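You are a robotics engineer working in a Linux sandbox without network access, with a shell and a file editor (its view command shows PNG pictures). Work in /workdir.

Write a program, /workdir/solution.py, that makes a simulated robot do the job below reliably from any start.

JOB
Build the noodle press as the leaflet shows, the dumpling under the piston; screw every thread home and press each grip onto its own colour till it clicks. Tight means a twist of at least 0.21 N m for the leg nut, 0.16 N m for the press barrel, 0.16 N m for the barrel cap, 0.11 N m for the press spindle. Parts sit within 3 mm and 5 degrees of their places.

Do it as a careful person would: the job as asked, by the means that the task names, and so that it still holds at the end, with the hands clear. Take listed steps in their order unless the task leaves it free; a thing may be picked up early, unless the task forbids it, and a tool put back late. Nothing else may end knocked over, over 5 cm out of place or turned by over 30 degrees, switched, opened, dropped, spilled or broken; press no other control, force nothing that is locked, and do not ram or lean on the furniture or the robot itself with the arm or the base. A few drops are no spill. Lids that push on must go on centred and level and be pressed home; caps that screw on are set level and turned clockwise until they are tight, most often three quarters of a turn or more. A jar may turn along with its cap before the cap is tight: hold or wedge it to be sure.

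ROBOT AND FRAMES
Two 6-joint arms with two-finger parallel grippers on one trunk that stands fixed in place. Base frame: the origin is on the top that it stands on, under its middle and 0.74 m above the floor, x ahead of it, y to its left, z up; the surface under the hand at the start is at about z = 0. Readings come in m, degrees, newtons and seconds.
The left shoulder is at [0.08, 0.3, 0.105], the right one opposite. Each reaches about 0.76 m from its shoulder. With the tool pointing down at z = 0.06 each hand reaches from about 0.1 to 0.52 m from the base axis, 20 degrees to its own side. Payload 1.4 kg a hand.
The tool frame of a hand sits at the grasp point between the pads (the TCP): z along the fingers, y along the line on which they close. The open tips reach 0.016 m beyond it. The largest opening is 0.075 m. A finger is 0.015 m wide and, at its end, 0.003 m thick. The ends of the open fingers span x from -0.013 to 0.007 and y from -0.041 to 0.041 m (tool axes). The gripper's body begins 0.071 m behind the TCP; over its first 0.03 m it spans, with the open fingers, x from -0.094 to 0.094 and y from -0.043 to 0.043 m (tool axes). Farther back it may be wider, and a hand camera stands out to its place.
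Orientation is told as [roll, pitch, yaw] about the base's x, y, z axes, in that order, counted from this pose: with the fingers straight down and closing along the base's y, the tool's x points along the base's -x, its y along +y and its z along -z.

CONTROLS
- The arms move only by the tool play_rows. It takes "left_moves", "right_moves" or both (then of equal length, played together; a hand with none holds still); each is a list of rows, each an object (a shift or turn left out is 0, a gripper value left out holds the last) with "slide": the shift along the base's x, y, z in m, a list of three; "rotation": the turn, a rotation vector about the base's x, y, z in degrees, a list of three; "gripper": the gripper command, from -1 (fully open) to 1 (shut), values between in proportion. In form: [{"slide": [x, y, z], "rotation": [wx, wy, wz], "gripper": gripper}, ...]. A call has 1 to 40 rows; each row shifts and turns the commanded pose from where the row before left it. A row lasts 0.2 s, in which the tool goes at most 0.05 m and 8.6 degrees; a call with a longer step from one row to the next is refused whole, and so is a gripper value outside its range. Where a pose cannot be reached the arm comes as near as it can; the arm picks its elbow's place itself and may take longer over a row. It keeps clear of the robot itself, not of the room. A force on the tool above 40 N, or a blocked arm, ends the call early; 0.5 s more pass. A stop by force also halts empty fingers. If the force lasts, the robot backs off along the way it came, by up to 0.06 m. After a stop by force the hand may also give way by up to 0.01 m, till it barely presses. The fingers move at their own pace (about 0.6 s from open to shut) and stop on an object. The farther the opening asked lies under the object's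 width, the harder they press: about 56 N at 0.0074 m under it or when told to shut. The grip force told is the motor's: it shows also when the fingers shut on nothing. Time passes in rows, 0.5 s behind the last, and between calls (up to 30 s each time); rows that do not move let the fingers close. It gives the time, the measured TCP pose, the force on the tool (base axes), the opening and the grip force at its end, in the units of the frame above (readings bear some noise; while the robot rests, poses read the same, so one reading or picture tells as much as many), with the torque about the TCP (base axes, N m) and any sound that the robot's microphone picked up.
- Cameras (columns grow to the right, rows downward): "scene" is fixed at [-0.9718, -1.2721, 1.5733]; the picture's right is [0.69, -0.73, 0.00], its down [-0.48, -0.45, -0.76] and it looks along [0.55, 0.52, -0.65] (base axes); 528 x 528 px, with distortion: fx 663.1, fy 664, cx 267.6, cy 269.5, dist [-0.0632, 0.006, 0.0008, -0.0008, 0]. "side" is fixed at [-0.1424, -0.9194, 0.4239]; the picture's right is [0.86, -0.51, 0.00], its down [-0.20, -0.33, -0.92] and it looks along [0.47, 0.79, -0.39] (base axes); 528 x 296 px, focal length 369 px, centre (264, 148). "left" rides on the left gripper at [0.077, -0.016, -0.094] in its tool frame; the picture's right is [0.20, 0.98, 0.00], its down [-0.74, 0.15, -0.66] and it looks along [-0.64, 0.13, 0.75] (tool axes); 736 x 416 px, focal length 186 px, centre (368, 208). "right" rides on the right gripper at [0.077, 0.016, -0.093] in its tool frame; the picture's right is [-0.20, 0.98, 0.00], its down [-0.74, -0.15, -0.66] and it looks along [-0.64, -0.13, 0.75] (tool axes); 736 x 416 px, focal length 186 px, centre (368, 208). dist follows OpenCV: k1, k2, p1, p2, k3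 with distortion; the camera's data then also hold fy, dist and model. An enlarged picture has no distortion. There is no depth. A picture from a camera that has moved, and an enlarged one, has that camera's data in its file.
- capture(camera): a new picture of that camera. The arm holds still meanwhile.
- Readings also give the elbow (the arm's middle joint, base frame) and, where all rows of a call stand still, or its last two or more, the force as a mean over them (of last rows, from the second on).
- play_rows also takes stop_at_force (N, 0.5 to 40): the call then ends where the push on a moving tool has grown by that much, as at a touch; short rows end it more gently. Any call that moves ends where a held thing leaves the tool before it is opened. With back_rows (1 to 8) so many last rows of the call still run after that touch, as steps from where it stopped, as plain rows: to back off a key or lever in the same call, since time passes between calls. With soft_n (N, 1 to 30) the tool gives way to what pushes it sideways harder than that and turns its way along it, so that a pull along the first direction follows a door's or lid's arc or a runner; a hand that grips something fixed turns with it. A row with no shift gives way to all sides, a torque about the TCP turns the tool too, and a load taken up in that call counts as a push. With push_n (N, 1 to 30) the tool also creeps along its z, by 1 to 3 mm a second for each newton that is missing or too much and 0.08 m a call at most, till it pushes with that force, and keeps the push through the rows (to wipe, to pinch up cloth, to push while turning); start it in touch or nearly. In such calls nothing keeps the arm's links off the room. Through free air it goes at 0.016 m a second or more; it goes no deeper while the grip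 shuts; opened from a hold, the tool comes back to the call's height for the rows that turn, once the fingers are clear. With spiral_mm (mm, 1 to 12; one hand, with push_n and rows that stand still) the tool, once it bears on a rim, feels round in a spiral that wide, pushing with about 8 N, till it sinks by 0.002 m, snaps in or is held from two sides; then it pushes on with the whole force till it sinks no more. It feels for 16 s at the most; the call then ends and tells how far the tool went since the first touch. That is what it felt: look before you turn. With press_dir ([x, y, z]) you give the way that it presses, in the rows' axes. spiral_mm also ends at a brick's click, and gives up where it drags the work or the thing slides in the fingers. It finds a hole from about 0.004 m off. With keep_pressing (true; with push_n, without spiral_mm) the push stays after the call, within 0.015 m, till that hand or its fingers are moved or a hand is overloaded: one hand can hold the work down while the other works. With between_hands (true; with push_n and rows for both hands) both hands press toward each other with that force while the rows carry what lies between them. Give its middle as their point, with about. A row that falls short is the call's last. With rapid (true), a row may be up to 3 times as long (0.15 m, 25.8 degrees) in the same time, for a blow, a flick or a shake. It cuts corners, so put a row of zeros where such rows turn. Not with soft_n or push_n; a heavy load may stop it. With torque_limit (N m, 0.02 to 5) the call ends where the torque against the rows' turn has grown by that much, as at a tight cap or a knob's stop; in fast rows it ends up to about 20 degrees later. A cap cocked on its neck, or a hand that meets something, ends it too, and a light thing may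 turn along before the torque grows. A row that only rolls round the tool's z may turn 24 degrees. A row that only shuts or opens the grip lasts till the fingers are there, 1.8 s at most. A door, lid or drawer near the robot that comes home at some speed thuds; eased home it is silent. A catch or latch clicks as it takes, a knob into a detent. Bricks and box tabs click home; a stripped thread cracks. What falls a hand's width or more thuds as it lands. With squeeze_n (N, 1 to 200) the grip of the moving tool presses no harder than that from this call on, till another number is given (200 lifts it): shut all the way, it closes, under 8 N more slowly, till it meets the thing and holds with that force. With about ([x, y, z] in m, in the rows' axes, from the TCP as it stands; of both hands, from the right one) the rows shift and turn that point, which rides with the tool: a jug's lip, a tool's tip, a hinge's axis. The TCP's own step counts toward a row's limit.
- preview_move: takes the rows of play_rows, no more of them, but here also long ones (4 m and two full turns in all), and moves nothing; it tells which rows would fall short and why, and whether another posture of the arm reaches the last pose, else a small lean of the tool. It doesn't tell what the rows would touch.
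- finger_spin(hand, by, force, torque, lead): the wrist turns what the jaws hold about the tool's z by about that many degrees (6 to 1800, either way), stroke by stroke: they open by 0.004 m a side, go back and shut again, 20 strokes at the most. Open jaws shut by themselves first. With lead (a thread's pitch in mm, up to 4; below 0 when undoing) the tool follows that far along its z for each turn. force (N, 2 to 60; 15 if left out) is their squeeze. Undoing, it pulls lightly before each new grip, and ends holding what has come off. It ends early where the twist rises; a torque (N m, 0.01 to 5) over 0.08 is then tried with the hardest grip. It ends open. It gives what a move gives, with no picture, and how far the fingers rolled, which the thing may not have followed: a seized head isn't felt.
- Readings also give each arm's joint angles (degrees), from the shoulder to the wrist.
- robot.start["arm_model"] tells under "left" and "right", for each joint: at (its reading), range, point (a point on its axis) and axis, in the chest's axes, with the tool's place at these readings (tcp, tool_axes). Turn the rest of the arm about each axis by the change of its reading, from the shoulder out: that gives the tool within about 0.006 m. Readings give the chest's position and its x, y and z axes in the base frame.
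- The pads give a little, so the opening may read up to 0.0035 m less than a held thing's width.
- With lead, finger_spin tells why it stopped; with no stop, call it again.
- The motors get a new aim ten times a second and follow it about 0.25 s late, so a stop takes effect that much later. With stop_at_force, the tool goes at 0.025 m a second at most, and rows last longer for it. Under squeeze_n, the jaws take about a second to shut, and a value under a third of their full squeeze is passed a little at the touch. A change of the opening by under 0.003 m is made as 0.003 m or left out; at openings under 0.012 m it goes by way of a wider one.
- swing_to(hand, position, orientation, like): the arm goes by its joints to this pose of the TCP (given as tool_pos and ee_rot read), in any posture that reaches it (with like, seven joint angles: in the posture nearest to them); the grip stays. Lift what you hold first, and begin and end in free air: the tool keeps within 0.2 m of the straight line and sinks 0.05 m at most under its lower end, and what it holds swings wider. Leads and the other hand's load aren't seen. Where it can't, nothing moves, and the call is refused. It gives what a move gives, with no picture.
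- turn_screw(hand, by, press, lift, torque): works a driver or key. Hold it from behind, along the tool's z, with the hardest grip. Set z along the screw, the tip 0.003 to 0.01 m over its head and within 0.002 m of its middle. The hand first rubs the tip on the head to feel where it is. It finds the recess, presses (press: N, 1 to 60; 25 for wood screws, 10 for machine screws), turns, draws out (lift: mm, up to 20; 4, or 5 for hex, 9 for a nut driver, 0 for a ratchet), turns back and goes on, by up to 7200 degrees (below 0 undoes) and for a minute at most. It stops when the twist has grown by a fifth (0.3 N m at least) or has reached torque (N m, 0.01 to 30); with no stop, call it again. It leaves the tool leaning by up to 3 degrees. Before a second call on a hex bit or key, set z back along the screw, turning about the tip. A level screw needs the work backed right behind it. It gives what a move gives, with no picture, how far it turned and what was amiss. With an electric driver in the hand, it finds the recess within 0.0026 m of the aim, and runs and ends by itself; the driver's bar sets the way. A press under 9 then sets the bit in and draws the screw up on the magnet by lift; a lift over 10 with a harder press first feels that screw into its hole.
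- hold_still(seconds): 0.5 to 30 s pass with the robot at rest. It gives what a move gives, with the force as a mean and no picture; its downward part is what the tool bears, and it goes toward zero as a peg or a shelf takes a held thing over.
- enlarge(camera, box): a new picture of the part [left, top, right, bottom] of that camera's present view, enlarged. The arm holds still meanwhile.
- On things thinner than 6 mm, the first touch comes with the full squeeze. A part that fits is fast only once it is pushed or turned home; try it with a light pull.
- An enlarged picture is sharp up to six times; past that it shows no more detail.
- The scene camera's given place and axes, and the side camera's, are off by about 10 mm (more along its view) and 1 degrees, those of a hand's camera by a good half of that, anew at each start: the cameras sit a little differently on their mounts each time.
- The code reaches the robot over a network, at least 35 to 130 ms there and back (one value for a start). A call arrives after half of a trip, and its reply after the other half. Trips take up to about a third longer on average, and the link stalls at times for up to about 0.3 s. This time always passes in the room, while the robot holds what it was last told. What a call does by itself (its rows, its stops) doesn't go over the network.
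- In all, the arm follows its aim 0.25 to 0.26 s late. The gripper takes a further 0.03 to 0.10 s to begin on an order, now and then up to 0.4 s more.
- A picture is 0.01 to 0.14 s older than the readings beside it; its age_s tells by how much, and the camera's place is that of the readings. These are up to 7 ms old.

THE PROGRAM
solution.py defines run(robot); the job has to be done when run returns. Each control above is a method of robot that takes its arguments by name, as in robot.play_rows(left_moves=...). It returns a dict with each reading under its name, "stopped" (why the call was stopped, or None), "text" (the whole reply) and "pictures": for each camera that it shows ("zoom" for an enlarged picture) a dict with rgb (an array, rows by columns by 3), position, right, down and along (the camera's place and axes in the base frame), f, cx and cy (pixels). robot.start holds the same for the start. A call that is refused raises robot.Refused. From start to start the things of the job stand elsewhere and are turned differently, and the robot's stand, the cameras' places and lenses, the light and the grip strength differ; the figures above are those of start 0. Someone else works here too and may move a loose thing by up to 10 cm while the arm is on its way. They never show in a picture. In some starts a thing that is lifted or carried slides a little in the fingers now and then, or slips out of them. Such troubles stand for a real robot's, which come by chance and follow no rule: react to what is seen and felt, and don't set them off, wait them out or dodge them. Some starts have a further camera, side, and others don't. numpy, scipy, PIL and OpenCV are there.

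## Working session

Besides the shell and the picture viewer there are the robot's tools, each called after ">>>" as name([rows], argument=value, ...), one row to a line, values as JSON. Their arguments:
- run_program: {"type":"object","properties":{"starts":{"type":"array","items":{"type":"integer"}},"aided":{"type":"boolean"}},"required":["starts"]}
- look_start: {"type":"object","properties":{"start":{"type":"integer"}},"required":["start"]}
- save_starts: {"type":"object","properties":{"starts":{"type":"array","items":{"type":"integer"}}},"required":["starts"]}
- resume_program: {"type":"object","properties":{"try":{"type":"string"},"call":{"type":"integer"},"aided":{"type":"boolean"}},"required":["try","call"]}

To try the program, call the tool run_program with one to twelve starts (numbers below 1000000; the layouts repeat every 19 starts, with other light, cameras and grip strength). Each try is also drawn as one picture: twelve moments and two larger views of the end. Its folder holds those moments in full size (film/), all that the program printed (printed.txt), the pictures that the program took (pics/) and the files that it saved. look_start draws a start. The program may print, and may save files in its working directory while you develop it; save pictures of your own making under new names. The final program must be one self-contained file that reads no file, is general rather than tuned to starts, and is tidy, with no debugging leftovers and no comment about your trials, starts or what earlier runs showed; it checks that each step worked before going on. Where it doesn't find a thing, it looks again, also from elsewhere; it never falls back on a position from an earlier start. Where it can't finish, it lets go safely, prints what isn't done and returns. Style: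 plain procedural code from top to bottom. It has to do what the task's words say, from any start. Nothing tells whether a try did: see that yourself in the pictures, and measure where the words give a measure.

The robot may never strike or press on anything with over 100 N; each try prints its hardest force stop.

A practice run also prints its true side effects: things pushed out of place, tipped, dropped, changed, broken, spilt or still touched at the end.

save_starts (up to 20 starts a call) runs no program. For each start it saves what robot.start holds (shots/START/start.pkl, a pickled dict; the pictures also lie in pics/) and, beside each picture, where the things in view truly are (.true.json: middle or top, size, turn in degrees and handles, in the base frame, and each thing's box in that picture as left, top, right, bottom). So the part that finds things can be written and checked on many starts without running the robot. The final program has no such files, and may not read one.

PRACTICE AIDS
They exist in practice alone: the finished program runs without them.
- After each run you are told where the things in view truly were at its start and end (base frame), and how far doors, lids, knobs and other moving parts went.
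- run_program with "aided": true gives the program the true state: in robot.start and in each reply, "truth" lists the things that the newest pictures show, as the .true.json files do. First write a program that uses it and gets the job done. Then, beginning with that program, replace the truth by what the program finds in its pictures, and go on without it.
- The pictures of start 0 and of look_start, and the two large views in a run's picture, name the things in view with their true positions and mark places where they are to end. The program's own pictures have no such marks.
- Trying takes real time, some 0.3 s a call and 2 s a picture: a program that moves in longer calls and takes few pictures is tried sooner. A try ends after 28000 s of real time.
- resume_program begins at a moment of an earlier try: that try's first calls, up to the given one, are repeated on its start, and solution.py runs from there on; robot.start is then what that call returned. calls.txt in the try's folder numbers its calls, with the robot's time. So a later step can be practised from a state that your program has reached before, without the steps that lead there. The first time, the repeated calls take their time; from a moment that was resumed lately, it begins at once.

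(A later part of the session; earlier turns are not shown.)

```bash
cd /workdir; cat src/p9*.py src/pa*.py
```

```text
# ---------------------------------------------------------------- screwing

THREADS = {  # pitch in mm, the twist in N m that has to be read for the thread to be surely tight, grasps for turning
    "nut": (1.25, 0.5, [((0, 0), (12,), 27, (0,), 0, 0)]),
    "barrel": (2, 0.42, [((0, 0), (36,), 55, (0,), 0, 0)]),
    "cap": (2, 0.42, [((0, 0), (3,), 62, (0,), 0, 0)]),
    "spindle": (4, 0.33, [((x, 0), (55.5,), 16.5, (0, 180), tilt, abs(tilt) / 45 + abs(x) / 40)
                          for x in (0, -17, 17) for tilt in (-42, -32, -22, -12, 0, 12, 22, 32, 42)]),
}
STROKE_STEP = 5 * DEG


def pitch_of(name):
    """How far the part sinks as it is turned by one radian."""
    return THREADS[kind_of(name)][0] * MM / (2 * np.pi)


def sweeps_of(free):
    """How far clockwise a stroke can go from each step of a full turn, given at which steps the hand is free."""
    sweeps, count = np.zeros(free.shape), free.shape[-1]
    for index in range(2 * count - 1, -1, -1):
        sweeps[..., index % count] = free[..., index % count] * (sweeps[..., (index + 1) % count] + STROKE_STEP)
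    return sweeps - STROKE_STEP


def joints_round(side, name, grasps):
    return joints_for(side, where(name) @ spin(2, -np.arange(0, 2 * np.pi, STROKE_STEP)) @ grasps[..., None, :, :])


def free_sweeps(side, name, grasp, gap):
    joints = joints_round(side, name, grasp)
    return sweeps_of((joint_room(joints) > 4 * DEG) & (clearance(side, joints, gap, skip=[name]) > 0))


def plan_stroke(side, name):
    """The grasp, in the part's frame, from which the hand can turn the part farthest."""
    grasps, widths, dislikes = grasps_of(THREADS[kind_of(name)][2])
    starts = slice(1 if parts[name]["repeats"] else None)
    if name == "spindle":
        balls = moved_balls(grasps, np.vstack([hand_balls(widths[0] + more) for more in (5 * MM, OPENING)]))
        rooms = distance_to(parts[name], balls[..., :3].reshape(-1, 3)).reshape(len(grasps), -1) - balls[..., 3]
        dislikes = dislikes + 9 * (rooms.min(axis=1) < 0.4 * MM)
    bounds = sweeps_of(joint_room(joints_round(side, name, grasps)) > 4 * DEG)[:, starts].max(axis=1) - 0.3 * dislikes
    best = {"worth": -np.inf}
    for number in np.argsort(-bounds)[:12]:
        if bounds[number] > best["worth"]:
            sweeps = free_sweeps(side, name, grasps[number], open_gap(widths[number]))[starts]
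            plan = {"grasp": spin(2, -sweeps.argmax() * STROKE_STEP) @ grasps[number], "width": widths[number],
                    "sweep": sweeps.max(), "worth": sweeps.max() - 0.3 * dislikes[number]}
            best = max(best, plan, key=lambda one: one["worth"])
    return best


def wind(side, name, angle, pace, lead=0.0, **options):
    """Turns the part on clockwise, the motors being ahead by the lead; tells how far it went and what stopped it."""
    frame, tool, joints = where(name), where(side), arms[side]["joints"]
    angles = lead + np.linspace(0, angle, 3 + int(abs(angle) / STROKE_STEP))[1:]
    tools = frame @ raised(-angles * pitch_of(name)) @ spin(2, -angles) @ inverse(frame) @ tool
    stopped = play(side, joints_for(side, tools), pace, **options)
    rough = (joints - arms[side]["joints"])[[0, 5]].sum()
    done = rough - heading(spin(2, rough) @ where(side) @ inverse(tool))
    if belief["parent"][name] != side:
        belief["value"][name] = belief["value"][name] @ raised(-done * pitch_of(name)) @ spin(2, -done)
        doubt(name, spread(0.05, 0.3, 0.1, 4))
    return done, stopped


def swing_back(side, name, plan):
    """Opens the hand and takes it to the stroke's start: round the part if that way is free."""
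    here, gap, start = inverse(where(name)) @ where(side), open_gap(plan["width"]), where(name) @ plan["grasp"]
    angle = heading(plan["grasp"] @ inverse(here)) % (2 * np.pi)
    angle -= 2 * np.pi * (angle > 300 * DEG)
    shares = np.linspace(0, 1, 3 + int(abs(angle) / STROKE_STEP))[1:]
    joints = joints_for(side, where(name) @ spin(2, shares * angle) @ between(here, spin(2, -angle) @ plan["grasp"], shares))
    smooth = np.abs(np.diff(joints, axis=0)).max() < 25 * DEG
    if smooth and length(apply(here, PAD) - apply(plan["grasp"], PAD)) < 0.03 and clearance(side, joints, gap)[len(joints) // 8:].min() > -0.5 * MM:
        stopped = play(side, joints, 2.4, gap=gap, squeeze_n=200)
    else:
        set_gap(side, max(gap, arms[side]["gap"]), squeeze_n=200)
        get_clear(side)
        set_gap(side, gap)
        stopped = not come_to(side, start)
    if stopped:
        raise Trouble("the hand could not get round it")
    miss = miss_of(side, start)
    if abs(miss[2]) > 1.5 * MM or length(miss[:2]) > 3 * MM:
        settle(side, start, 1.5 * MM)


def tighten(side, name, plan):
    """Turns the seated part on in small steps, with the hardest grip; tells whether the twist was reached."""
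    set_gap(side, 0, squeeze_n=200)
    lead = 0.0
    for _ in range(min(int(plan["sweep"] / STROKE_STEP), 14)):
        done, stopped = wind(side, name, STROKE_STEP, 0.3, lead)
        lead += STROKE_STEP - done
        if stopped or arms[side]["twist"] > THREADS[kind_of(name)][1]:
            return not stopped
    return False


def note_coaxial(name, holder, seat):
    """Takes in that the part is on its seat's axis, at whatever height and turn."""
    here = inverse(where(holder) @ seat) @ where(name)
    constrain(name, holder, seat @ raised(here[2, 3]) @ spin(2, heading(here)), spread(0.3, 100, 0.5, 100))


def height_in_thread(side, name, holder, seat):
    """Looks at the part and tells how far it is above its seat."""
    confirm(side, name)
    miss = miss_of(name, where(holder) @ seat)
    if length(miss[:2]) > 2.5 * MM or lean(inverse(where(holder) @ seat) @ where(name)) > 4 * DEG:
        raise Trouble("it does not sit in its thread")
    note_coaxial(name, holder, seat)
    return miss[2]


def screw_home(side, name, holder, seat):
    """Turns a part that sits in its thread, stroke by stroke, till it is seated and tight."""
    travel_left = ENTRIES[kind_of(name)][1] * MM / pitch_of(name) + 4 * np.pi
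    stopped = None
    for stroke in range(60):
        if stroke % 2 == 0 or stopped or name == "spindle":
            height = height_in_thread(side, name, holder, seat)
        plan = plan_stroke(side, name)
        if plan["worth"] < 5 * DEG or travel_left < 0:
            break
        swing_back(side, name, plan)
        if stopped and height < (25 if name == "spindle" else 2.5) * MM:
            if tighten(side, name, plan):
                return
            stopped, travel_left = None, travel_left - np.pi
            continue
        squeeze = np.clip(0.54 / plan["width"], 9, 20)
        done, stopped = wind(side, name, plan["sweep"], 2.4, gap=0, squeeze_n=squeeze, torque_limit=0.13)
        travel_left -= max(done, np.pi / 2)
        if stopped:
            set_gap(side, open_gap(plan["width"]), squeeze_n=200)
    raise Trouble("it did not come tight")


# ---------------------------------------------------------------- the job

STEPS = (  # the leaflet's order: each part, what it goes on, and its seat's height there in mm
    ("dish", "base", 14), ("leg 1", "base", 14), ("leg 2", "base", 14), ("leg 3", "base", 14), ("plate", "base", 84.4),
    ("nut 1", "leg 1", 80.4), ("nut 2", "leg 2", 80.4), ("nut 3", "leg 3", 80.4), ("die", "plate", 10),
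    ("barrel", "plate", 10), ("dumpling", "barrel", 3), ("piston", "barrel", 39), ("cap", "barrel", 68),
    ("spindle", "cap", 1), ("red grip", "spindle", 62), ("green grip", "spindle", 62))
HANDY = 1.7


def seats_of(name, height):
    """The poses in its holder's frame at which the part is in place."""
    if "grip" in name:
        return pose([PIN_X[name.split()[0]] * MM, 0, height * MM]) @ likenesses(name)
    if "leg" not in name:
        return raised(height * MM) @ likenesses("nut" if name in ("spindle", "dumpling") else name)
    sockets = spin(2, LEG_ANGLES) @ pose([0.08, 0, height * MM])
    taken = [belief["value"][other][:2, 3] for other in rig["done"] if "leg" in other]
    return np.concatenate([socket @ likenesses(name) for socket in sockets
                           if all(length(socket[:2, 3] - place) > 0.03 for place in taken)])


def seat_under(name, holder, seats):
    """The seat on which the part sits, or in whose thread; None if it is elsewhere."""
    offsets = inverse(where(holder) @ seats) @ where(name)
    best = np.argmin(length(offsets[:, :3, 3]) + 0.01 * np.abs(heading(offsets)))
    centred = length(offsets[best, :2, 3]) < (4 if name in ("dish", "dumpling") else 2.5) * MM
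    entered = offsets[best, 2, 3] < (ENTRIES[kind_of(name)][0] + 0.5 if kind_of(name) in THREADS else 2.5) * MM
    return seats[best] if centred and entered and lean(offsets[best]) < 5 * DEG else None


def goals_of(name, holder, seats):
    """Where the hand has to take the part, from how far above it comes, and how far it then has to turn it."""
    mouth, release = ENTRIES[kind_of(name)][:2]
    sweep = {"nut": 30, "barrel": 60, "cap": 60, "spindle": 90}.get(kind_of(name), 0) * DEG
    return where(holder) @ seats @ raised(release * MM), (mouth - release + 12) * MM, sweep


def plan_from(name, frame, goals):
    """The plan to take the part to the goals, if it lay at this pose."""
    value, parent = belief["value"][name], belief["parent"][name]
    belief["value"][name], belief["parent"][name] = frame, None
    plan = plan_move(name, *goals)
    belief["value"][name], belief["parent"][name] = value, parent
    return plan


def nearest_arm(point):
    return "left" if point[1] > 0 else "right"


def plan_shift(name, goals, limit):
    """A plan, with its poses, to set the part down where it can be taken on to the goals more handily."""
    places = free_places(name, [nearest_arm(middle_of(name)), nearest_arm(middle_of("base"))])
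    fallen = lean(where(name) @ likenesses(name)).min() > 25 * DEG
    usual = [frame for _, frame in resting_poses(name, False)]
    lying = [raised(3 * MM) @ frame for tip, frame in resting_poses(name, fallen) if 80 < tip < 100]
    for number, place in enumerate(places[:60:2]):
        rests = lying if lying and number % 3 else usual
        frame = pose(place) @ rests[chance.integers(len(rests))]
        onward = plan_from(name, frame, goals)
        if onward and onward["placing"] < min(limit, HANDY + 0.1 * number):
            frames = frame @ likenesses(name)
            plan = plan_move(name, frames, 0.02)
            if plan:
                return plan, frames
    return None, None


def bring(name, holder, seats):
    """Gets the part into a hand and over one of its seats; tells the arm and that seat."""
    plan = plan_move(name, *goals_of(name, holder, seats))
    if plan is None or plan["placing"] > HANDY:
        shift, frames = plan_shift(name, goals_of(name, holder, seats), plan["placing"] - 0.7 if plan else np.inf)
        if shift:
            take(name, shift)
            set_down(shift["side"], name, frames)
            plan = plan_move(name, *goals_of(name, holder, seats))
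    if plan is None:
        raise Trouble("no grasp was found")
    take(name, plan)
    return plan["side"], seats[hover(plan["side"], name, *goals_of(name, holder, seats))]


def press_home(side):
    """Presses the held grip down its pin, harder each time, till it clicks."""
    for force in (12, 20, 28, 34):
        if not rig["clicked"]:
            push(side, -UP, force, 2.4)


def put_in(name, holder, seats):
    """Takes the part as far into its place as the hand can, and lets go; tells the arm."""
    side, seat = bring(name, holder, seats)
    rig["clicked"] = False
    if not enter(side, name, holder, seat):
        raise Trouble("it did not go in")
    if "grip" in name:
        press_home(side)
    if name == "dumpling":
        settle(side, tool_for(name, where(holder) @ seat @ raised(ENTRIES[name][1] * MM)))
    let_go(side, name, holder)
    doubt("base", spread(0.4, 0, 0, 0.2))
    doubt(name, spread(3, 1.5, 2, 2))
    note_coaxial(name, holder, seat)
    if name == "dumpling":
        believe(name, seat, spread(2, 0.5, 0.5, 1), holder)
    if kind_of(name) not in THREADS:
        draw_back(side)
    confirm(side, name)
    return side


def find(name, holder, seats):
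    """Looks for a part that is not where it was: where it may have dropped back or in, then all over the table."""
    last = rig["last seen"].get(name, where("base"))[:3, 3]
    seat = seats[np.argmin(length((where(holder) @ seats)[:, :3, 3] - last))]
    guesses = [(holder, seat @ raised(ENTRIES[kind_of(name)][1] * MM * (kind_of(name) in THREADS)))]
    rig["floor"] = 0.1
    for parent, frame in guesses + [rig["taken from"][name]] if name in rig["taken from"] else ():
        if name not in parts and length(((where(parent) @ frame)[:3, 3] - last)[:2]) < 0.04:
            add_part(name, frame, spread(2, 1, 1.5, 3), parent)
            if look_from_elsewhere(nearest_arm(last), name) < SEEN + 0.15:
                del parts[name]
    if not explore([name], last * [1, 1, 0], 0.15, fallen=True):
        raise Trouble("it was not found")


def put_aside(side, name):
    """Sets the held part down on a bare place: in a way that it can rest if the hand allows that, else as it is held."""
    places = pose(free_places(name, [side])[:24:4])[:, None, None]
    rests = np.array([frame for _, frame in resting_poses(name, True)])
    as_held = spin(2, np.arange(0, 360, 15) * DEG) @ on_table(name, pose(axes=where(name)[:3, :3]))
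    frames = (places @ rests[:, None] @ likenesses(name)).reshape(-1, 4, 4)
    if not len(reachable_goals(side, name, frames, 0.02)):
        frames = (places @ as_held).reshape(-1, 4, 4)
    set_down(side, name, frames)


def recover():
    """Frees both hands after a step that went wrong."""
    for side in SIDES:
        withdraw(side)
        for name in held_by(side):
            put_aside(side, name)


def install(name, holder, height):
    """Does one step of the leaflet, trying again after any trouble; tells whether it is done."""
    for attempt in range(10):
        rig["unrest"] = 0.4 * attempt
        try:
            seats, side = seats_of(name, height), nearest_arm(middle_of("base"))
            if attempt:
                recover()
            if name not in parts:
                find(name, holder, seats)
            rig["floor"] = 0.0
            if seat_under(name, holder, seats) is None:
                side = put_in(name, holder, seats)
            seat = seat_under(name, holder, seats)
            if seat is None:
                raise Trouble("it does not sit in its place")
            if kind_of(name) in THREADS:
                screw_home(side, name, holder, seat)
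                withdraw(side)
            rig["done"].append(name)
            return True
        except Trouble as trouble:
            print(f"{name}: {trouble}")
    return False


def leave():
    """Sets down what is still held and takes both hands away from the press."""
    for _ in range(3):
        try:
            recover()
            if all([park(side) for side in SIDES]):
                return
        except Trouble as trouble:
            print(f"leaving: {trouble}")


def run(robot):
    wake(robot)
    try:
        take_stock()
        for step in STEPS:
            if not install(*step):
                break
    except Trouble as trouble:
        print(trouble)
    leave()
    missing = [name for name, _, _ in STEPS if name not in rig["done"]]
    print("Not done: " + ", ".join(missing) if missing else "The press is built.")
```

```bash
cd /workdir; cat src/p2*.py src/p3*.py
```

```text
# ---------------------------------------------------------------- shapes, drawn in mm

def edge(points):
    """Samples along a line of points: rows of a place and the step to the next one."""
    points = np.asarray(points, float) * MM
    return np.c_[(points[1:] + points[:-1]) / 2, np.diff(points, axis=0)]


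def line(first, last):
    return edge(np.linspace(first, last, 2 + int(3 * length(np.subtract(last, first)) ** 0.5)))


def arc(radius, height, at=(0, 0), span=(0, 360)):
    count = 2 + int(5 * (radius * (span[1] - span[0]) * DEG) ** 0.5)
    angles = np.linspace(*span, count) * DEG
    radius = radius / np.cos((angles[1] - angles[0]) / 2)
    return edge(np.c_[at[0] + radius * np.cos(angles), at[1] + radius * np.sin(angles), np.full(count, height)])


def oblong(half_x, half_y, height, at=(0, 0)):
    return [(at[0] + a * half_x, at[1] + b * half_y, height) for a, b in ((1, 1), (-1, 1), (-1, -1), (1, -1))]


def ring_of(corners):
    return [line(a, b) for a, b in zip(corners, corners[1:] + corners[:1])]


def turned(profile, rims=(), walls=(), at=(0, 0)):
    """A round piece from its (radius, height) profile; its rims and the walls above some show as edges."""
    skins = [np.array([*at, *a, *b]) * MM for a, b in zip(profile, profile[1:])]
    angles = np.arange(0, 360, 22.5) * DEG
    hull = [(at[0] + r * np.cos(a), at[1] + r * np.sin(a), z) for r, z in profile for a in angles]
    return {"skins": skins, "walls": [skins[index] for index in walls], "hulls": [np.array(hull) * MM],
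            "edges": [arc(*profile[index], at) for index in rims]}


def solid(corners):
    return {"solids": [np.array(corners) * MM], "hulls": [np.array(corners) * MM]}


def block(half_x, half_y, bottom, top, at=(0, 0), shown=""):
    low, high = oblong(half_x, half_y, bottom, at), oblong(half_x, half_y, top, at)
    edges = {"top": ring_of(high), "bottom": ring_of(low), "sides": [line(a, b) for a, b in zip(low, high)]}
    return solid(low + high) | {"edges": [one for word in shown.split() for one in edges[word]]}


def three_times(*pieces):
    """The pieces, drawn along x, once for each leg of the press."""
    copies = []
    for frame in spin(2, LEG_ANGLES):
        for piece in pieces:
            copy = {key: [apply(frame, one) for one in piece.get(key, [])] for key in ("solids", "hulls")}
            copy["edges"] = [np.c_[apply(frame, one[:, :3]), apply(frame, one[:, 3:])] for one in piece.get("edges", [])]
            copy["skins"] = [np.r_[frame[:2, :2] @ one[:2], one[2:]] for one in piece.get("skins", [])]
            copies.append(copy)
    return copies


def faces_of(corners):
    return np.unique(ConvexHull(corners).equations.round(6), axis=0)


def shape(colour, repeats, *pieces):
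    """A part of that colour which looks the same so many times in a turn about its z; 0 if it is round."""
    model = {key: [one for piece in pieces for one in piece.get(key, [])]
             for key in ("edges", "walls", "skins", "solids", "hulls")}
    corners = np.unique(np.vstack(model["hulls"]).round(5), axis=0)
    middle = (corners.min(axis=0) + corners.max(axis=0)) / 2
    return model | {"colour": colour, "repeats": repeats, "corners": corners, "middle": middle,
                    "radius": length(corners - middle).max(), "girth": length(corners[:, :2]).max(),
                    "skins": np.reshape(model["skins"], (-1, 6)), "solids": [faces_of(one) for one in model["solids"]]}


def grip_shape(colour):
    return shape(colour, 0, turned([(4.3, 20), (4.3, 0), (10.3, 0), (10.3, 26), (8.2, 28), (0, 28)], (1, 2, 3, 4), (2,)))


LEG_ANGLES = np.array([90, 210, 330]) * DEG
RACK_SLOTS = (79, 29, -21, -81)
PIN_X = {"red": -42.5, "green": 42.5}
SHAPES = {
    "base": shape(
        "dark", 3,
        turned([(100, 0), (100, 12), (98.5, 14), (47, 14), (46, 17.5), (42.5, 17.5), (42, 14), (0, 14)], (0, 2, 5)),
        *three_times(block(11.4, 11.4, 14, 36, (80, 0), "top sides"), {"edges": ring_of(oblong(7.3, 7.3, 36, (80, 0)))})),
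    "dish": shape("pale", 0, turned([(0, 0), (38, 0), (55.7, 28), (36, 2), (0, 2)], (1, 2), (1,))),
    "leg": shape(
        "pale", 4, block(7, 7, 0, 70.4, shown="top bottom sides"), turned([(4, 70.4), (4, 95), (3, 96), (0, 96)], (2,), (0,))),
    "plate": shape(
        "red", 3,
        turned([(20.7, 0), (39, 0), (39, 10), (31.3, 10), (31.3, 17), (27.6, 17), (27.6, 10), (20.7, 10), (20.7, 0)], (4, 5)),
        *three_times(
            block(23.5, 13, 0, 10, (56.5, 0)), turned([(13, 0), (13, 10), (5, 10), (5, 0), (13, 0)], (2,), at=(80, 0)),
            {"edges": [one for z in (0, 10) for one in (
                arc(13, z, (80, 0), (-90, 90)), arc(39, z, span=(23, 97)),
                line((38, 13, z), (80, 13, z)), line((38, -13, z), (80, -13, z)))]})),
    "nut": shape("brass", 0, turned([(4.2, 0), (9, 0), (9, 4), (13.8, 4), (13.8, 13.7), (4.2, 14), (4.2, 0)], (3, 4, 5), (3,))),
    "die": shape("pale", 0, turned([(0, 0), (27, 0), (27, 15), (24.5, 15), (24.5, 3), (0, 3)], (1, 2, 3), (1,))),
    "barrel": shape("brass", 0, turned(
        [(31.5, 0), (35.6, 0), (35.6, 17.1), (27.5, 19.1), (27.5, 78), (24.7, 78), (24.7, 15), (31.5, 15), (31.5, 0)],
        (1, 2, 3, 4, 5), (1, 3))),
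    "dumpling": shape("pale", 0, turned(
        [(0, 0), (15.8, 0), (20.2, 6), (21, 18), (20.2, 30), (15.8, 36), (0, 36)], (1, 2, 3, 4, 5), (1, 2, 3, 4))),
    "piston": shape(
        "pale", 0, turned([(0, 0), (24, 0), (24, 10), (8, 10), (8, 29), (7, 30), (0, 30)], (1, 2, 5), (1, 3))),
    "cap": shape("brass", 0, turned(
        [(28, 0), (31, 0), (31, 13), (15.6, 13), (15.6, 27), (6.2, 27), (6.2, 10), (28, 10), (28, 0)], (1, 2, 4, 5), (1, 3))),
    "spindle": shape(
        "pale", 1, block(52.3, 7.8, 53.5, 60.5, shown="top bottom"), turned([(0, 0), (4.8, 0), (5.9, 1.5), (5.9, 54)], (1,), (2,)),
        *[turned([(7.3, 60.5), (7.3, 62), (3.8, 62), (3.8, 79.3), (0, 79.3)], (1, 3), (2,), (x, 0)) for x in PIN_X.values()]),
    "red grip": grip_shape("red"),
    "green grip": grip_shape("green"),
    "rack": shape(
        "brown", 2, block(30, 105, 0, 6, shown="top"), *[block(15.5, 15.5, 6, 28, (0, y), "top") for y in RACK_SLOTS]),
    "leaflet": shape(
        "pale", 1, solid([(x, y, z) for y in (-213, 213) for x, z in ((0, 0), (157, 266), (190, 0))]),
        {"edges": ring_of([(0, -213, 3), (0, 213, 3), (157, 213, 266), (157, -213, 266)])}),
    "pole": shape("dark", 0, turned([(47, 0), (47, 90), (22, 110), (22, 380), (80, 420), (80, 600)])),
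    "mount": shape("dark", 2, block(39, 103, 0, 10)),
}
FINGER = faces_of(np.array(
    [(x, y, z) for x, z, thick in ((7.5, 16, 3), (-7, 16, 3), (-62, -40, 18), (-62, -60, 24), (7.5, -60, 24))
     for y in (0, thick)]) * MM)


def finger_balls():
    """Balls (x, y, z, radius) that fill the finger on the tool's +y side when the hand is shut."""
    balls = []
    for z, radius in ((14, 2), (9, 2.3), (3, 3), (-5, 4), (-15, 5.5), (-28, 8), (-44, 11)):
        back = z - 21 + 1.3 * radius
        balls += [(x, radius, z, radius) for x in np.linspace(7 - radius, back, 3 + int((7 - back) / (3 * radius)))]
    return np.array(balls + [(x, 12, -58, 13) for x in (-4, -30, -56, -82)]) * MM


FINGER_BALLS = finger_balls()
PALM_BALLS = np.array([(x, y, -75, 16) for x in (-82, -57, -32, -7) for y in (-29, 0, 29)]
                      + [(-44, 0, z, 36) for z in (-105, -135, -165)] + [(-78, 0, -98, 20)]) * MM
CAMERA_BALLS = np.array([(10, 0, -118, 16), (45, 0, -115, 16), (85, -16, -108, 20), (85, 16, -108, 20)]) * MM
ARM_BALLS = {
    0: np.array([(0, 0, -60, 55), (10, 0, 0, 55)]) * MM,
    1: np.array([(0, 0, z, 42) for z in (70, 120, 170, 220, 264)]) * MM,
    2: np.array([(20, 0, 50, 42)] + [(x, 0, 60, 36) for x in (70, 115, 160, 205, 245)]) * MM,
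    3: np.array([(0, 0, -40, 42), (20, 0, -74, 42), (-20, 0, -74, 42)]) * MM,
}


def hand_balls(gap):
    finger = FINGER_BALLS + [0, gap / 2, 0, 0]
    return np.vstack([finger, finger * [1, -1, 1, 1], PALM_BALLS, CAMERA_BALLS])


def moved_balls(frames, balls):
    centres = apply(frames, balls[:, :3])
    return np.concatenate([centres, np.broadcast_to(balls[:, 3:], centres.shape[:-1] + (1,))], axis=-1)


def distance_to(model, points):
    """From points in a part's frame to its surface."""
    nearest = np.full(len(points), 9.0)
    for faces in model["solids"]:
        nearest = np.minimum(nearest, (points @ faces[:, :3].T + faces[:, 3]).max(axis=1))
    for x, y, r0, z0, r1, z1 in model["skins"]:
        r, z = np.hypot(points[:, 0] - x, points[:, 1] - y) - r0, points[:, 2] - z0
        share = np.clip((r * (r1 - r0) + z * (z1 - z0)) / ((r1 - r0) ** 2 + (z1 - z0) ** 2), 0, 1)
        nearest = np.minimum(nearest, np.hypot(r - share * (r1 - r0), z - share * (z1 - z0)))
    return nearest


def behind_solid(faces, eye, rays, ends, swell=-0.2 * MM):
    slopes = rays @ faces[:, :3].T + 1e-12
    crossings = (swell - faces[:, 3] - faces[:, :3] @ eye) / slopes
    entry = np.where(slopes < 0, crossings, 0).max(axis=1)
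    return entry < np.minimum(np.where(slopes > 0, crossings, 9).min(axis=1), ends)


def behind_part(model, eye, points):
    """Which points a part hides from the eye, all in the part's frame."""
    rays = points - eye
    ends = 1 - 1.2 * MM / length(rays)
    hidden = np.zeros(len(points), bool)
    for faces in model["solids"]:
        hidden |= behind_solid(faces, eye, rays, ends)
    with np.errstate(all="ignore"):
        for x, y, r0, z0, r1, z1 in model["skins"]:
            start = eye - [x, y, 0]
            if z0 == z1:
                share = (z0 - start[2]) / rays[:, 2]
                r = length(start[:2] + share[:, None] * rays[:, :2])
                hidden |= (share > 0) & (share < ends) & (r >= min(r0, r1)) & (r < max(r0, r1) - 0.2 * MM)
                continue
            slope = (r1 - r0) / (z1 - z0)
            r = r0 - 0.2 * MM + slope * (start[2] - z0)
            a = rays[:, 0] ** 2 + rays[:, 1] ** 2 - (slope * rays[:, 2]) ** 2
            b = rays[:, :2] @ start[:2] - r * slope * rays[:, 2]
            root = np.sqrt(b * b - a * (start[:2] @ start[:2] - r * r))
            for share in ((-b - root) / a, (-b + root) / a):
                z = start[2] + share * rays[:, 2]
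                hidden |= (share > 0) & (share < ends) & (z > min(z0, z1)) & (z < max(z0, z1))
    return hidden


def behind_balls(balls, eye, points):
    rays, offsets = points - eye, balls[:, :3] - eye
    along = rays @ offsets.T / length(rays)[:, None]
    across = length(offsets) ** 2 - along**2
    return ((along > 0) & (along < length(rays)[:, None]) & (across < balls[:, 3] ** 2)).any(axis=1)


def outline(model, eye):
    """The edge samples of a part as seen from the eye, and the number of the edge that each lies on."""
    edges = list(model["edges"])
    for x, y, r0, z0, r1, z1 in model["walls"]:
        cosine = (r0 + (r1 - r0) / (z1 - z0) * (eye[2] - z0)) / np.hypot(eye[0] - x, eye[1] - y)
        if abs(cosine) < 0.999:
            for angle in np.arctan2(eye[1] - y, eye[0] - x) + np.arccos(cosine) * np.array([-1, 1]):
                ends = [np.array([x + r * np.cos(angle), y + r * np.sin(angle), z]) / MM for r, z in ((r0, z0), (r1, z1))]
                edges.append(line(*ends))
    return np.vstack(edges), np.repeat(np.arange(len(edges)), [len(one) for one in edges])


# ---------------------------------------------------------------- what is believed

SLOTS = 36
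DRIFT = np.array([0.45 * MM] * 3 + [0.1 * DEG] * 3)
FIXED = np.full(6, 1e-6)
belief = {"value": {}, "parent": {}, "slot": {}, "cover": np.zeros((6 * SLOTS, 6 * SLOTS))}
parts = {}
arms = {side: {} for side in SIDES}


def spread(sideways, upward, tilt, yaw):
    """Standard deviations of a pose along and about its own axes, given in mm and degrees."""
    return np.array([sideways * MM, sideways * MM, upward * MM, tilt * DEG, tilt * DEG, yaw * DEG])


def slot(name):
    first = 6 * belief["slot"].setdefault(name, len(belief["slot"]))
    return slice(first, first + 6)


def believe(name, value, deviations, parent=None):
    """Sets a pose, or six numbers, afresh."""
    belief["value"][name], belief["parent"][name] = value, parent
    cover, own = belief["cover"], slot(name)
    cover[own, :] = cover[:, own] = 0
    cover[own, own] = np.diag(np.square(deviations))


def doubt(name, deviations, axes=np.eye(3)):
    """Allows for a part having moved by about so much along and about axes given in its own frame."""
    turning = adjoint(pose(axes=axes))
    belief["cover"][slot(name), slot(name)] += turning @ np.diag(np.square(deviations)) @ turning.T


def doubt_arm(side):
    """Forgets an arm's calibration, but for its joints' offsets as a first guess."""
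    unknown = {
        "root": (pose(ROOT[side]), spread(8, 6, 0.6, 1)),
        "offsets": (belief["value"].get(side + " offsets", np.zeros(6)) * [0, 0, 0, 1, 1, 0], np.array([1, 1, 1.5, 3, 3, 3]) * DEG),
        "sag": (np.array([0, 0.05, 0.05, 0.4, 0.4, 0]) * DEG, np.array([0, 0.06, 0.08, 0.3, 0.3, 0.3]) * DEG),
        "play": (np.zeros(6), np.array([0.05, 0.1, 0.1, 0.1, 0.1, 0.1]) * DEG),
        "drift": (np.eye(4), DRIFT),
        "camera": (camera_mount(side), spread(4, 4, 0.5, 0.5)),
    }
    for key, (value, deviations) in unknown.items():
        believe(f"{side} {key}", value, deviations, side if key == "camera" else None)


def note_joints(side, joints):
    """The part of the arm's error that no model explains is renewed as the arm moves."""
    arm, own = arms[side], slot(side + " drift")
    step = joints - arm.get("joints", joints)
    kept = np.exp(-length(step) / 0.7)
    belief["value"][side + " drift"] = nudge(kept * twist_of(belief["value"][side + " drift"]))
    belief["cover"][own, :] *= kept
    belief["cover"][:, own] *= kept
    doubt(side + " drift", DRIFT * np.sqrt(1 - kept**2))
    arm["joints"], arm["slack"] = joints, np.clip(arm.get("slack", 0) + step / (0.15 * DEG), -1, 1)


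def error_terms(side, joints):
    torques = gravity_torques(joints)
    loaded = np.where([0, 1, 1, 1, 1, 0], np.tanh(torques / 0.05), arms[side]["slack"])
    return {"offsets": np.ones(6), "sag": torques, "play": loaded}


def joint_errors(side, joints):
    return sum(belief["value"][f"{side} {key}"] * term for key, term in error_terms(side, joints).items())


def true_chain(side, joints):
    """Where the links and the tool truly are when the joints read so."""
    frames = belief["value"][side + " root"] @ chain(joints + joint_errors(side, joints))
    frames[..., 6, :, :] = frames[..., 6, :, :] @ belief["value"][side + " drift"]
    return frames


def joints_for(side, tool):
    """The joint readings at which the tool is truly at these poses."""
    value = belief["value"]
    joints = solve_chain(inverse(value[side + " root"]) @ tool @ inverse(value[side + " drift"]))
    outward = joints[..., :1] * np.sign(ROOT[side][1])
    return np.where(outward < 140 * DEG, joints - joint_errors(side, joints - joint_errors(side, joints)), np.nan)


def where(name):
    """The pose of a part, a camera or (by its side) a tool in the world, whose z is 0 on the table."""
    if name is None:
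        return np.eye(4)
    if name in SIDES:
        return true_chain(name, arms[name]["joints"])[6]
    return where(belief["parent"][name]) @ belief["value"][name]


def sensitivity(name):
    """How that pose moves in the world with each number of the belief."""
    result = np.zeros((6, 6 * SLOTS))
    if name in SIDES:
        joints = arms[name]["joints"]
        frames = true_chain(name, joints)
        axes = np.array([adjoint(frame)[:, 3 + axis] for frame, axis in zip(frames, JOINT_AXIS)]).T
        for key, term in error_terms(name, joints).items():
            result[:, slot(f"{name} {key}")] = axes * term
        result[:, slot(name + " root")] = adjoint(belief["value"][name + " root"])
        result[:, slot(name + " drift")] = adjoint(frames[6])
    elif name is not None:
        result = sensitivity(belief["parent"][name])
        result[:, slot(name)] = adjoint(where(name))
    return result


def relative_sensitivity(name, reference):
    return adjoint(inverse(where(name))) @ (sensitivity(name) - sensitivity(reference))


def deviations_of(name, reference=None):
    rows = relative_sensitivity(name, reference)
    return np.sqrt(np.abs(np.diag(rows @ belief["cover"] @ rows.T)))


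def absorb(rows, root, found, left_over):
    """Takes in that a pose, whose spread was root @ root.T, is at root @ found with a spread left over."""
    gain = np.linalg.solve(root, rows @ belief["cover"]).T
    belief["cover"] -= gain @ (np.eye(len(found)) - left_over) @ gain.T
    change = gain @ found
    for name, value in belief["value"].items():
        belief["value"][name] = value + change[slot(name)] if value.ndim == 1 else value @ nudge(change[slot(name)])


def constrain(name, reference, wanted, deviations, at=np.eye(4)):
    """Takes in that a part has this pose in the reference's frame, give or take deviations at a frame of the part."""
    rows = adjoint(inverse(at)) @ relative_sensitivity(name, reference)
    root = np.linalg.cholesky(rows @ belief["cover"] @ rows.T + np.diag(np.square(deviations)))
    miss = twist_of(inverse(where(name) @ at) @ where(reference) @ wanted @ at)
    absorb(rows, root, np.linalg.solve(root, miss), np.zeros((6, 6)))


def attach(name, parent):
    """From now on the part moves with this parent."""
    change = np.eye(6 * SLOTS)
    change[slot(name)] = relative_sensitivity(name, parent)
    belief["value"][name], belief["parent"][name] = inverse(where(parent)) @ where(name), parent
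    belief["cover"] = change @ belief["cover"] @ change.T


def kind_of(name):
    return name.rstrip(" 123")


def add_part(name, frame, deviations, parent=None):
    parts[name] = SHAPES[kind_of(name)]
    believe(name, frame, deviations, parent)


def middle_of(name):
    return apply(where(name), parts[name]["middle"])


def arm_balls(side, joints, gap, links=(0, 1, 2, 3)):
    frames = true_chain(side, joints)
    balls = [moved_balls(frames[..., 6, :, :], hand_balls(gap))]
    return np.concatenate(balls + [moved_balls(frames[..., link, :, :], ARM_BALLS[link]) for link in links], axis=-2)
```

```bash
cd /workdir; cat src/p4*.py; cat dev/exp_spindle.py dev/full.py dev/traced.py
```

```text
# ---------------------------------------------------------------- fitting parts to pictures

EDGE_WAYS = 8


def hues(rgb):
    """For each pixel: how much redder than green, greener than blue and how bright it is."""
    red, green, blue = np.moveaxis(np.log(cv2.GaussianBlur(rgb, (0, 0), 0.8).astype(np.float32) + 6), -1, 0)
    return np.dstack([red - green, green - blue, (red + green + blue) / 3])


def colour_masks(rgb, table):
    warm, yellow, bright = np.moveaxis(hues(rgb) - table, -1, 0)
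    red, green = (warm > 0.35) & (yellow < 0.08), warm < -0.3
    brown = (warm > 0.3) & (yellow < 1.3 * warm) & ~red
    brass = (yellow > 0.4) & ~brown & ~green
    strong = red | green | brown | brass
    dark = (bright < -0.7) & (yellow < 0) & ~strong
    return {"red": red, "green": green, "brown": brown, "brass": brass, "dark": dark, "warm": red | brown | brass,
            "pale": ((yellow < -0.08) | dark | (bright > 0.3)) & ~strong, "shiny": red | brown | brass | (bright < -1.2)}


def prepare(side, shot):
    """A picture with its colours and, for each direction, the distance from every pixel to an edge that runs so."""
    image = cv2.GaussianBlur(np.log(shot["rgb"].astype(np.float32) + 25), (0, 0), 0.8)
    dx, dy = (cv2.Sobel(image, cv2.CV_32F, *order, scale=1 / 8) for order in ((1, 0), (0, 1)))
    xx, xy, yy = ((a * b).mean(axis=2) for a, b in ((dx, dx), (dx, dy), (dy, dy)))
    strength, angle = np.sqrt(xx + yy), 0.5 * np.arctan2(2 * xy, xx - yy)
    faint = max(0.012, 2.5 * np.median(strength))
    gradient = [(1000 * strength * f(angle)).astype(np.int16) for f in (np.cos, np.sin)]
    edges = cv2.Canny(*gradient, 1000 * faint, 1500 * faint, L2gradient=True) > 0
    distances = []
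    for way in np.arange(EDGE_WAYS) * np.pi / EDGE_WAYS:
        runs_so = edges & (np.cos(2 * (angle - way)) > 0.7)
        distances.append(cv2.distanceTransform((~runs_so).astype(np.uint8), cv2.DIST_L2, 3))
    return {"side": side, "rgb": shot["rgb"], "image": image, "faint": faint, "distances": np.minimum(distances, 99),
            "f": shot["f"], "centre": np.array([shot["cx"], shot["cy"]]) - 0.5, "size": np.array(image.shape[1::-1]),
            "masks": colour_masks(shot["rgb"], arms[side]["table"])}


def pixels_of(picture, seen):
    """Where points given in the camera's frame show."""
    return picture["f"] * seen[..., :2] / np.maximum(seen[..., 2:], 1e-3) + picture["centre"]


def inside(picture, pixels, border=3):
    return ((pixels > border) & (pixels < picture["size"] - 1 - border)).all(axis=-1)


def hidden_by_robot(side, eye, points):
    hidden = np.zeros(len(points), bool)
    for arm in SIDES:
        balls = arm_balls(arm, arms[arm]["joints"], arms[arm]["gap"])[2 * len(FINGER_BALLS):]
        hidden |= behind_balls(balls[length(balls[:, :3] - eye) > balls[:, 3] + 0.03], eye, points)
        for mirror in (1, -1):
            into = pose([0, -arms[arm]["gap"] / 2, 0]) @ np.diag([1, mirror, 1, 1]) @ inverse(where(arm))
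            start = apply(into, eye)
            hidden |= behind_solid(FINGER, start, apply(into, points) - start, 0.995, 1.0 * MM)
    return hidden


def hidden_by_parts(eye, points, skip=()):
    hidden = np.zeros(len(points), bool)
    for name, model in parts.items():
        frame = where(name)
        ball = np.r_[apply(frame, model["middle"]), model["radius"]]
        behind = behind_balls(ball[None], eye, eye + 9 * (points - eye)) & ~hidden
        if name not in skip and behind.any():
            hidden[behind] = behind_part(model, apply(inverse(frame), eye), apply(inverse(frame), points[behind]))
    return hidden


def soft_edges(samples, pixels):
    """Of the dumpling's edges only its outline and its flat ends show."""
    sides = ConvexHull(pixels).equations
    outermost = (pixels @ sides[:, :2].T + sides[:, 2]).max(axis=1) > -0.005 * np.ptp(pixels, axis=0).max()
    return outermost | (np.abs(samples[:, 2] - 18 * MM) > 17.9 * MM)


def squashed(name, samples):
    """The dumpling's edge samples as the fingers flatten it, if they hold it."""
    if belief["parent"][name] not in SIDES:
        return samples
    closing = belief["value"][name][1, :3]
    lost = 1 - min((arms[belief["parent"][name]]["gap"] + MM) / 0.042, 1)
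    return samples - lost * np.outer((samples[:, :3] - parts[name]["middle"]) @ closing, np.r_[closing, 0, 0, 0])


def visible_edges(name, picture):
    frame, camera = where(name), where(picture["side"] + " camera")
    samples, numbers = outline(parts[name], apply(inverse(frame), camera[:3, 3]))
    points = apply(frame, samples[:, :3])
    pixels = pixels_of(picture, apply(inverse(camera), points))
    shown = inside(picture, pixels)
    if name == "dumpling" and shown.any():
        shown &= soft_edges(samples, pixels)
        samples = squashed(name, samples)
    if shown.any():
        shown[shown] = ~(hidden_by_robot(picture["side"], camera[:3, 3], apply(frame, samples[shown, :3]))
                         | hidden_by_parts(camera[:3, 3], points[shown]))
    return samples[shown], np.unique(numbers[shown], return_inverse=True)[1]


def project_edges(picture, frame, samples):
    """The samples' pixels, normals, spacing, pixels a metre, and how they move along the normals with the pose."""
    seen, steps = apply(frame, samples[:, :3]), samples[:, 3:] @ frame[:3, :3].T
    slants, scale = seen[:, :2] / seen[:, 2:], picture["f"] / seen[:, 2]
    steps = (steps[:, :2] - slants * steps[:, 2:]) * scale[:, None]
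    spacing = length(steps) + 1e-9
    normals = np.c_[-steps[:, 1], steps[:, 0]] / spacing[:, None]
    pushes = (np.c_[normals, -(normals * slants).sum(axis=1)] * scale[:, None]) @ frame[:3, :3]
    return pixels_of(picture, seen), normals, spacing, scale, np.c_[pushes, np.cross(samples[:, :3], pushes)]


def spots_of(picture, pixels):
    spots = np.clip(np.round(pixels).astype(int), 0, picture["size"] - 1)
    return spots[..., 1], spots[..., 0]


def colour_distances(picture, colour):
    """How far each pixel lies off that colour; pale things mirror the room, so any colour may be theirs."""
    if colour == "pale":
        return np.zeros(picture["size"][::-1], np.float32)
    mask = picture["masks"][{"green": "green", "dark": "pale", "brass": "shiny"}.get(colour, "warm")]
    return np.clip(cv2.distanceTransform((~mask).astype(np.uint8), cv2.DIST_L2, 3) - 2, 0, 99)


def edge_distances(picture, pixels, normals, off_colour):
    ways = np.round(np.arctan2(normals[:, 1], normals[:, 0]) * EDGE_WAYS / np.pi).astype(int) % EDGE_WAYS
    spots = spots_of(picture, pixels)
    return np.where(inside(picture, pixels, 0), picture["distances"][(ways, *spots)] + off_colour[spots], 99)


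def nearest_edges(picture, pixels, normals, width):
    """The offset along each normal to the likeliest edge, and that edge's strength."""
    offsets = np.arange(-int(2.5 * width) - 3, int(2.5 * width) + 4)
    profiles = 0
    for aside in (-1.2, 0, 1.2):
        spots = (pixels + aside * normals[:, ::-1] * [1, -1])[:, None] + offsets[:, None] * normals[:, None]
        profiles = profiles + cv2.remap(picture["image"], spots.astype(np.float32), None, cv2.INTER_LINEAR,
                                        borderMode=cv2.BORDER_REPLICATE) / 3
    slopes = np.sqrt((((profiles[:, 2:] - profiles[:, :-2]) / 2) ** 2).mean(axis=2))
    before, peak, after = slopes[:, :-2], slopes[:, 1:-1], slopes[:, 2:]
    real = (peak >= before) & (peak > after) & (peak > 0.7 * picture["faint"])
    scores = real * np.minimum(peak, 0.08) ** 0.7 * np.exp(-0.5 * (offsets[2:-2] / width) ** 2)
    best = np.arange(len(pixels)), scores.argmax(axis=1)
    shift = 0.5 * (before - after)[best] / np.minimum((before - 2 * peak + after)[best], -1e-9)
    return offsets[2:-2][best[1]] + np.clip(shift, -0.5, 0.5), (peak * real)[best]


def search_edges(picture, frame, samples, root, off_colour):
    """The pose, as a multiple of its spread, that lays most samples on edges."""
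    samples = samples[::1 + len(samples) // 160]
    _, normals, spacing, scale, moves = project_edges(picture, frame, samples)
    weights = np.minimum(spacing, 6) / np.minimum(spacing, 6).sum()
    finest = max(1.0, 0.15 * MM * scale.mean())
    best, width = np.zeros(6), 1.5 * np.eye(6)
    for _ in range(12):
        reach = np.sqrt(weights @ length(moves @ root @ width) ** 2)
        if reach < finest:
            break
        tries = best + np.vstack([np.zeros(6), chance.normal(size=(500, 6))]) @ width.T
        pixels = pixels_of(picture, apply(frame @ nudge(tries @ root.T), samples[:, :3]))
        near = max(finest, reach / 6)
        scores = 1 / (1 + (edge_distances(picture, pixels, normals, off_colour) / near) ** 2) @ weights
        scores -= 0.5 * (off_colour[spots_of(picture, pixels)] > near) @ weights + 0.004 * length(tries) ** 2
        elite = tries[np.argsort(-scores)[:20]]
        best = elite[0]
        width = np.linalg.cholesky(0.7 * np.cov(elite.T) + 0.08 * width @ width.T)
    return best


def fit(name, picture):
    """Fits a part's edges to the picture within its present doubt; None where too little of it shows."""
    camera = picture["side"] + " camera"
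    samples, numbers = visible_edges(name, picture)
    if len(samples) < 20:
        return None
    frame, rows = inverse(where(camera)) @ where(name), relative_sensitivity(name, camera)
    if np.minimum(project_edges(picture, frame, samples)[2], 6).sum() < 50:
        return None
    blur = (0.4 if name == "dumpling" else 0.05) * MM + 0.1 * length(frame[:3, 3]) / picture["f"]
    floor = np.repeat([blur, blur / parts[name]["radius"]], 3)
    depth = np.r_[inverse(frame)[:3, 3] - parts[name]["middle"], 0, 0, 0] * 0.25 * MM / parts[name]["girth"]
    root = np.linalg.cholesky(rows @ belief["cover"] @ rows.T + np.diag(floor**2) + np.outer(depth, depth))
    off_colour = colour_distances(picture, parts[name]["colour"])
    found = np.r_[search_edges(picture, frame, samples, root, off_colour), np.zeros(numbers.max() + 1)]
    for width in (3.0, 2.2, 1.7, 1.3, 1.3):
        pixels, normals, spacing, scale, moves = project_edges(picture, frame @ nudge(root @ found[:6]), samples)
        near = max(1.0, 0.17 * MM * scale.mean())
        offsets, strengths = nearest_edges(picture, pixels, normals, width * near)
        strengths *= off_colour[spots_of(picture, pixels + offsets[:, None] * normals)] < near
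        biases = np.eye(numbers.max() + 1)[numbers] * (0.15 * MM * scale + 0.1)[:, None]
        misses = offsets - biases @ found[6:]
        shown = np.minimum(spacing, 6) * inside(picture, pixels)
        weights = shown / 6 * np.minimum(strengths / 0.05, 1) / (1 + (misses / (0.5 * width * near)) ** 2) ** 2
        design = np.c_[moves @ root, biases]
        weighted = design.T * weights / (0.6 * near) ** 2
        cover = np.linalg.inv(weighted @ design + np.eye(len(found)))
        found = cover @ weighted @ (misses + design @ found)
    match = shown @ ((strengths > picture["faint"]) & (np.abs(offsets) < 1.2 * near)) / (shown.sum() + 1e-9)
    return {"match": match, "surprise": length(found[:6]), "extent": shown.sum(), "change": root @ found[:6],
            "update": (rows, root, found[:6], cover[:6, :6])}


def best_fit(name, picture, tries=3):
    return max(filter(None, (fit(name, picture) for _ in range(tries))), key=lambda result: result["match"], default=None)


def fit_loosely(name, picture, deviations):
    """A fit that allows for the part having shifted on what holds it; its "loosened" tells the doubt that it needs."""
    before = belief["cover"].copy()
    doubt(name, deviations, belief["value"][name][:3, :3].T)
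    result = best_fit(name, picture, 2)
    loosened, belief["cover"] = belief["cover"], before
    return result and result | {"loosened": loosened}


def shifts_of(name):
    """How a part may have moved unseen on what holds it, the likelier first."""
    if belief["parent"][name] is None:
        return [spread(3, 0.3, 0.3, 1.5)]
    slid = np.array([6 * MM, 1 * MM, 6 * MM, 1.5 * DEG, 10 * DEG, 1.5 * DEG])
    return [spread(2, 2, 2, 2)] + [slid] * (belief["parent"][name] in SIDES)


def track(name, picture):
    """Corrects the belief by one part in one picture and tells how well it matched; None if it doesn't show."""
    unsure = deviations_of(name, picture["side"] + " camera")[:3].max() > 2 * MM
    result = best_fit(name, picture, 4 if unsure else 1)
    if result is None:
        return None
    for deviations in shifts_of(name):
        if (result["match"] < 0.6 or result["surprise"] > 4.5) and result["extent"] > 150:
            loose = fit_loosely(name, picture, deviations)
            needed = result["match"] + (0.15 if result["surprise"] < 4.5 else -0.03)
            if loose and loose["match"] > max(needed, 0.5):
                result, belief["cover"] = loose, loose["loosened"]
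    if result["match"] > (0.4 if result["extent"] > 200 else 0.6) and result["surprise"] < 5.5:
        absorb(*result["update"])
    return result["match"]


def track_all(picture, first=()):
    """Tracks the named parts, then the others from the largest in the picture down."""
    eye = where(picture["side"] + " camera")[:3, 3]
    others = [name for name in parts if parts[name]["edges"] and name not in first]
    others.sort(key=lambda name: (name in ("leaflet", "rack"), length(middle_of(name) - eye) / parts[name]["radius"]))
    return {name: track(name, picture) for name in [*first, *others]}
import sys; sys.path.insert(0,'/workdir/dev')
from traced import *
import contextlib
def work(robot):
    H['last']=robot.start; H['truth']=robot.start.get('truth',[]); H['show']=1; wake(robot); eng.take_stock(); do('leg 1','leg 2','leg 3','plate','die','barrel')
    do('dumpling','piston','cap')
    name,holder='spindle','cap'; seats=seats_of(name,1)
    side,seat=bring(name,holder,seats); checkpoint('hover')
    print(eng.enter(side,name,holder,seat)); checkpoint('entered')
    def st(l): print(l,now(),rel(name,holder,seat),F(side),near_truth(name))
    for k in range(10):
        z=where(name)[2,3]
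        slide_to(side,raised(-.002)@where(side),.1); st('down')
        if z-where(name)[2,3]<.0006: break
    eng.look_at_fit(side,name,holder,seat)
    for k in range(4):
        eng.wind(side,name,20*DEG,.5); st('turn')
    eng.look_at_fit(side,name,holder,seat)
    let_go(side,name,holder); order('hold_still',seconds=1); st('free')
    doubt(name, spread(3, 1.5, 2, 2)); note_coaxial(name, holder, seat)
    eng.screw_home(side,name,holder,seat); withdraw(side); rig['done'].append(name); checkpoint('spindle')
    do('red grip','green grip'); leave()
def run(robot):
    with open('trace.txt','w',buffering=1) as f, contextlib.redirect_stdout(f): guard(work)(robot)
import sys; sys.path.insert(0,'/workdir/dev')
from traced import *
import contextlib
def run(robot):
    with open('trace.txt','w',buffering=1) as f, contextlib.redirect_stdout(f):
        guard(whole)(robot)
    L=open('trace.txt').read().split('\n')
    keep=[l[:130] for l in L if l and not l.startswith((' ','==','[')) or 'FAILED' in l or 'SLID' in l]
    print('\n'.join(keep[-25:]))
from harness import *
import builtins
def near_truth(name):
    if name not in parts: return []
    return [(t[0][:2],t[1],t[2],t[3][0]) for t in truth_of(kind_of(name).split()[0] if 'grip' in name else kind_of(name)) if length(t[0]-middle_of(name))<.035][:1]
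def wrap(fn,before=None,after=None):
    f=getattr(eng,fn)
    def g(*a,**k):
        x=before(*a,**k) if before else None
        r=f(*a,**k)
        if after: after(r,x,*a,**k)
        return r
    setattr(eng,fn,g)
def now(): return '[%d t%.0f]'%(H['n'],H['last']['t'])
def F(side): r=H['last']; return 'F%s T%.2f g%.1f'%(np.round(r[side+'_wrist_force']).astype(int),r[side+'_ft_torque'][2],r[side+'_finger_gap']/MM)
def rel(name,holder,seat): return mmdeg(miss_of(name,where(holder)@seat)).round(1)[:5] if name in parts else None
wrap('take',lambda name,plan: print(now(),'take',name,plan['side'],'cost %.2f placing %.2f tilt %.0f'%(plan['cost'],plan['placing'],lean(plan['grasp']@DOWNWARD)/DEG),where(name)[:3,3].round(3)))
wrap('set_down',lambda side,name,frames: print(now(),'set down',name))
wrap('look_at_fit',lambda side,name,holder,seat: rel(name,holder,seat),lambda r,x,side,name,holder,seat: print('  ',now(),'fit',x,rel(name,holder,seat),F(side),near_truth(name)))
wrap('enter',None,lambda r,x,side,name,holder,seat: print('  ',now(),'entered' if r else 'NOT ENTERED',rel(name,holder,seat),F(side)))
wrap('wind',None,lambda r,x,side,name,angle,pace,*a,**o: print('  ',now(),'wind %.0f/%.0f tilt %.0f z%.1f'%(r[0]/DEG,angle/DEG,lean(where(side)@DOWNWARD)/DEG,where(name)[2,3]/MM),F(side),near_truth(name)))
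wrap('height_in_thread',None,lambda r,x,side,name,holder,seat: print('  ',now(),'height %.1f'%(r/MM)))
wrap('find',lambda name,*a: print(now(),'find',name),lambda r,x,name,*a: print(now(),'found',name,where(name)[:3,3].round(3),'lean %.0f'%(lean(where(name))/DEG),near_truth(name)))
def _done(r,x,name,holder,height):
    print(now(),'DONE' if r else 'FAILED',name,near_truth(name)); checkpoint(name)
wrap('install',None,_done)
def do(*names):
    for step in STEPS:
        if step[0] in names: assert eng.install(*step)
wrap('lower',None,lambda r,x,side,name,frame: print('  ',now(),'lowered',mmdeg(miss_of(name,frame)).round(1)[:5],F(side),near_truth(name)))
wrap('push',None,lambda r,x,side,way,force,seconds,**o: print('  ',now(),'push',force,F(side),where(side)[:3,3].round(4),[near_truth(n) for n in held_by(side)]))
def _stock(r,x):
    compare(H['truth']) if H['truth'] else None; checkpoint('stock')
wrap('take_stock',None,_stock)
_fl=eng.fit_loosely
def _loose(name,picture,dev):
    r=_fl(name,picture,dev)
    if r and dev[4]>.1 and r['match']>.5: print('  ',now(),'SLID?',name,'%.2f'%r['match'],mmdeg(r['change']).round(1))
    return r
eng.fit_loosely=_loose
def whole(robot):
    H['last']=robot.start; H['truth']=robot.start.get('truth',[]); H['show']=1
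    eng.run(robot)

wrap('look_from_elsewhere',None,lambda r,x,side,name: print('  ',now(),'looked from elsewhere',name,'%.2f'%r,near_truth(name)))
```

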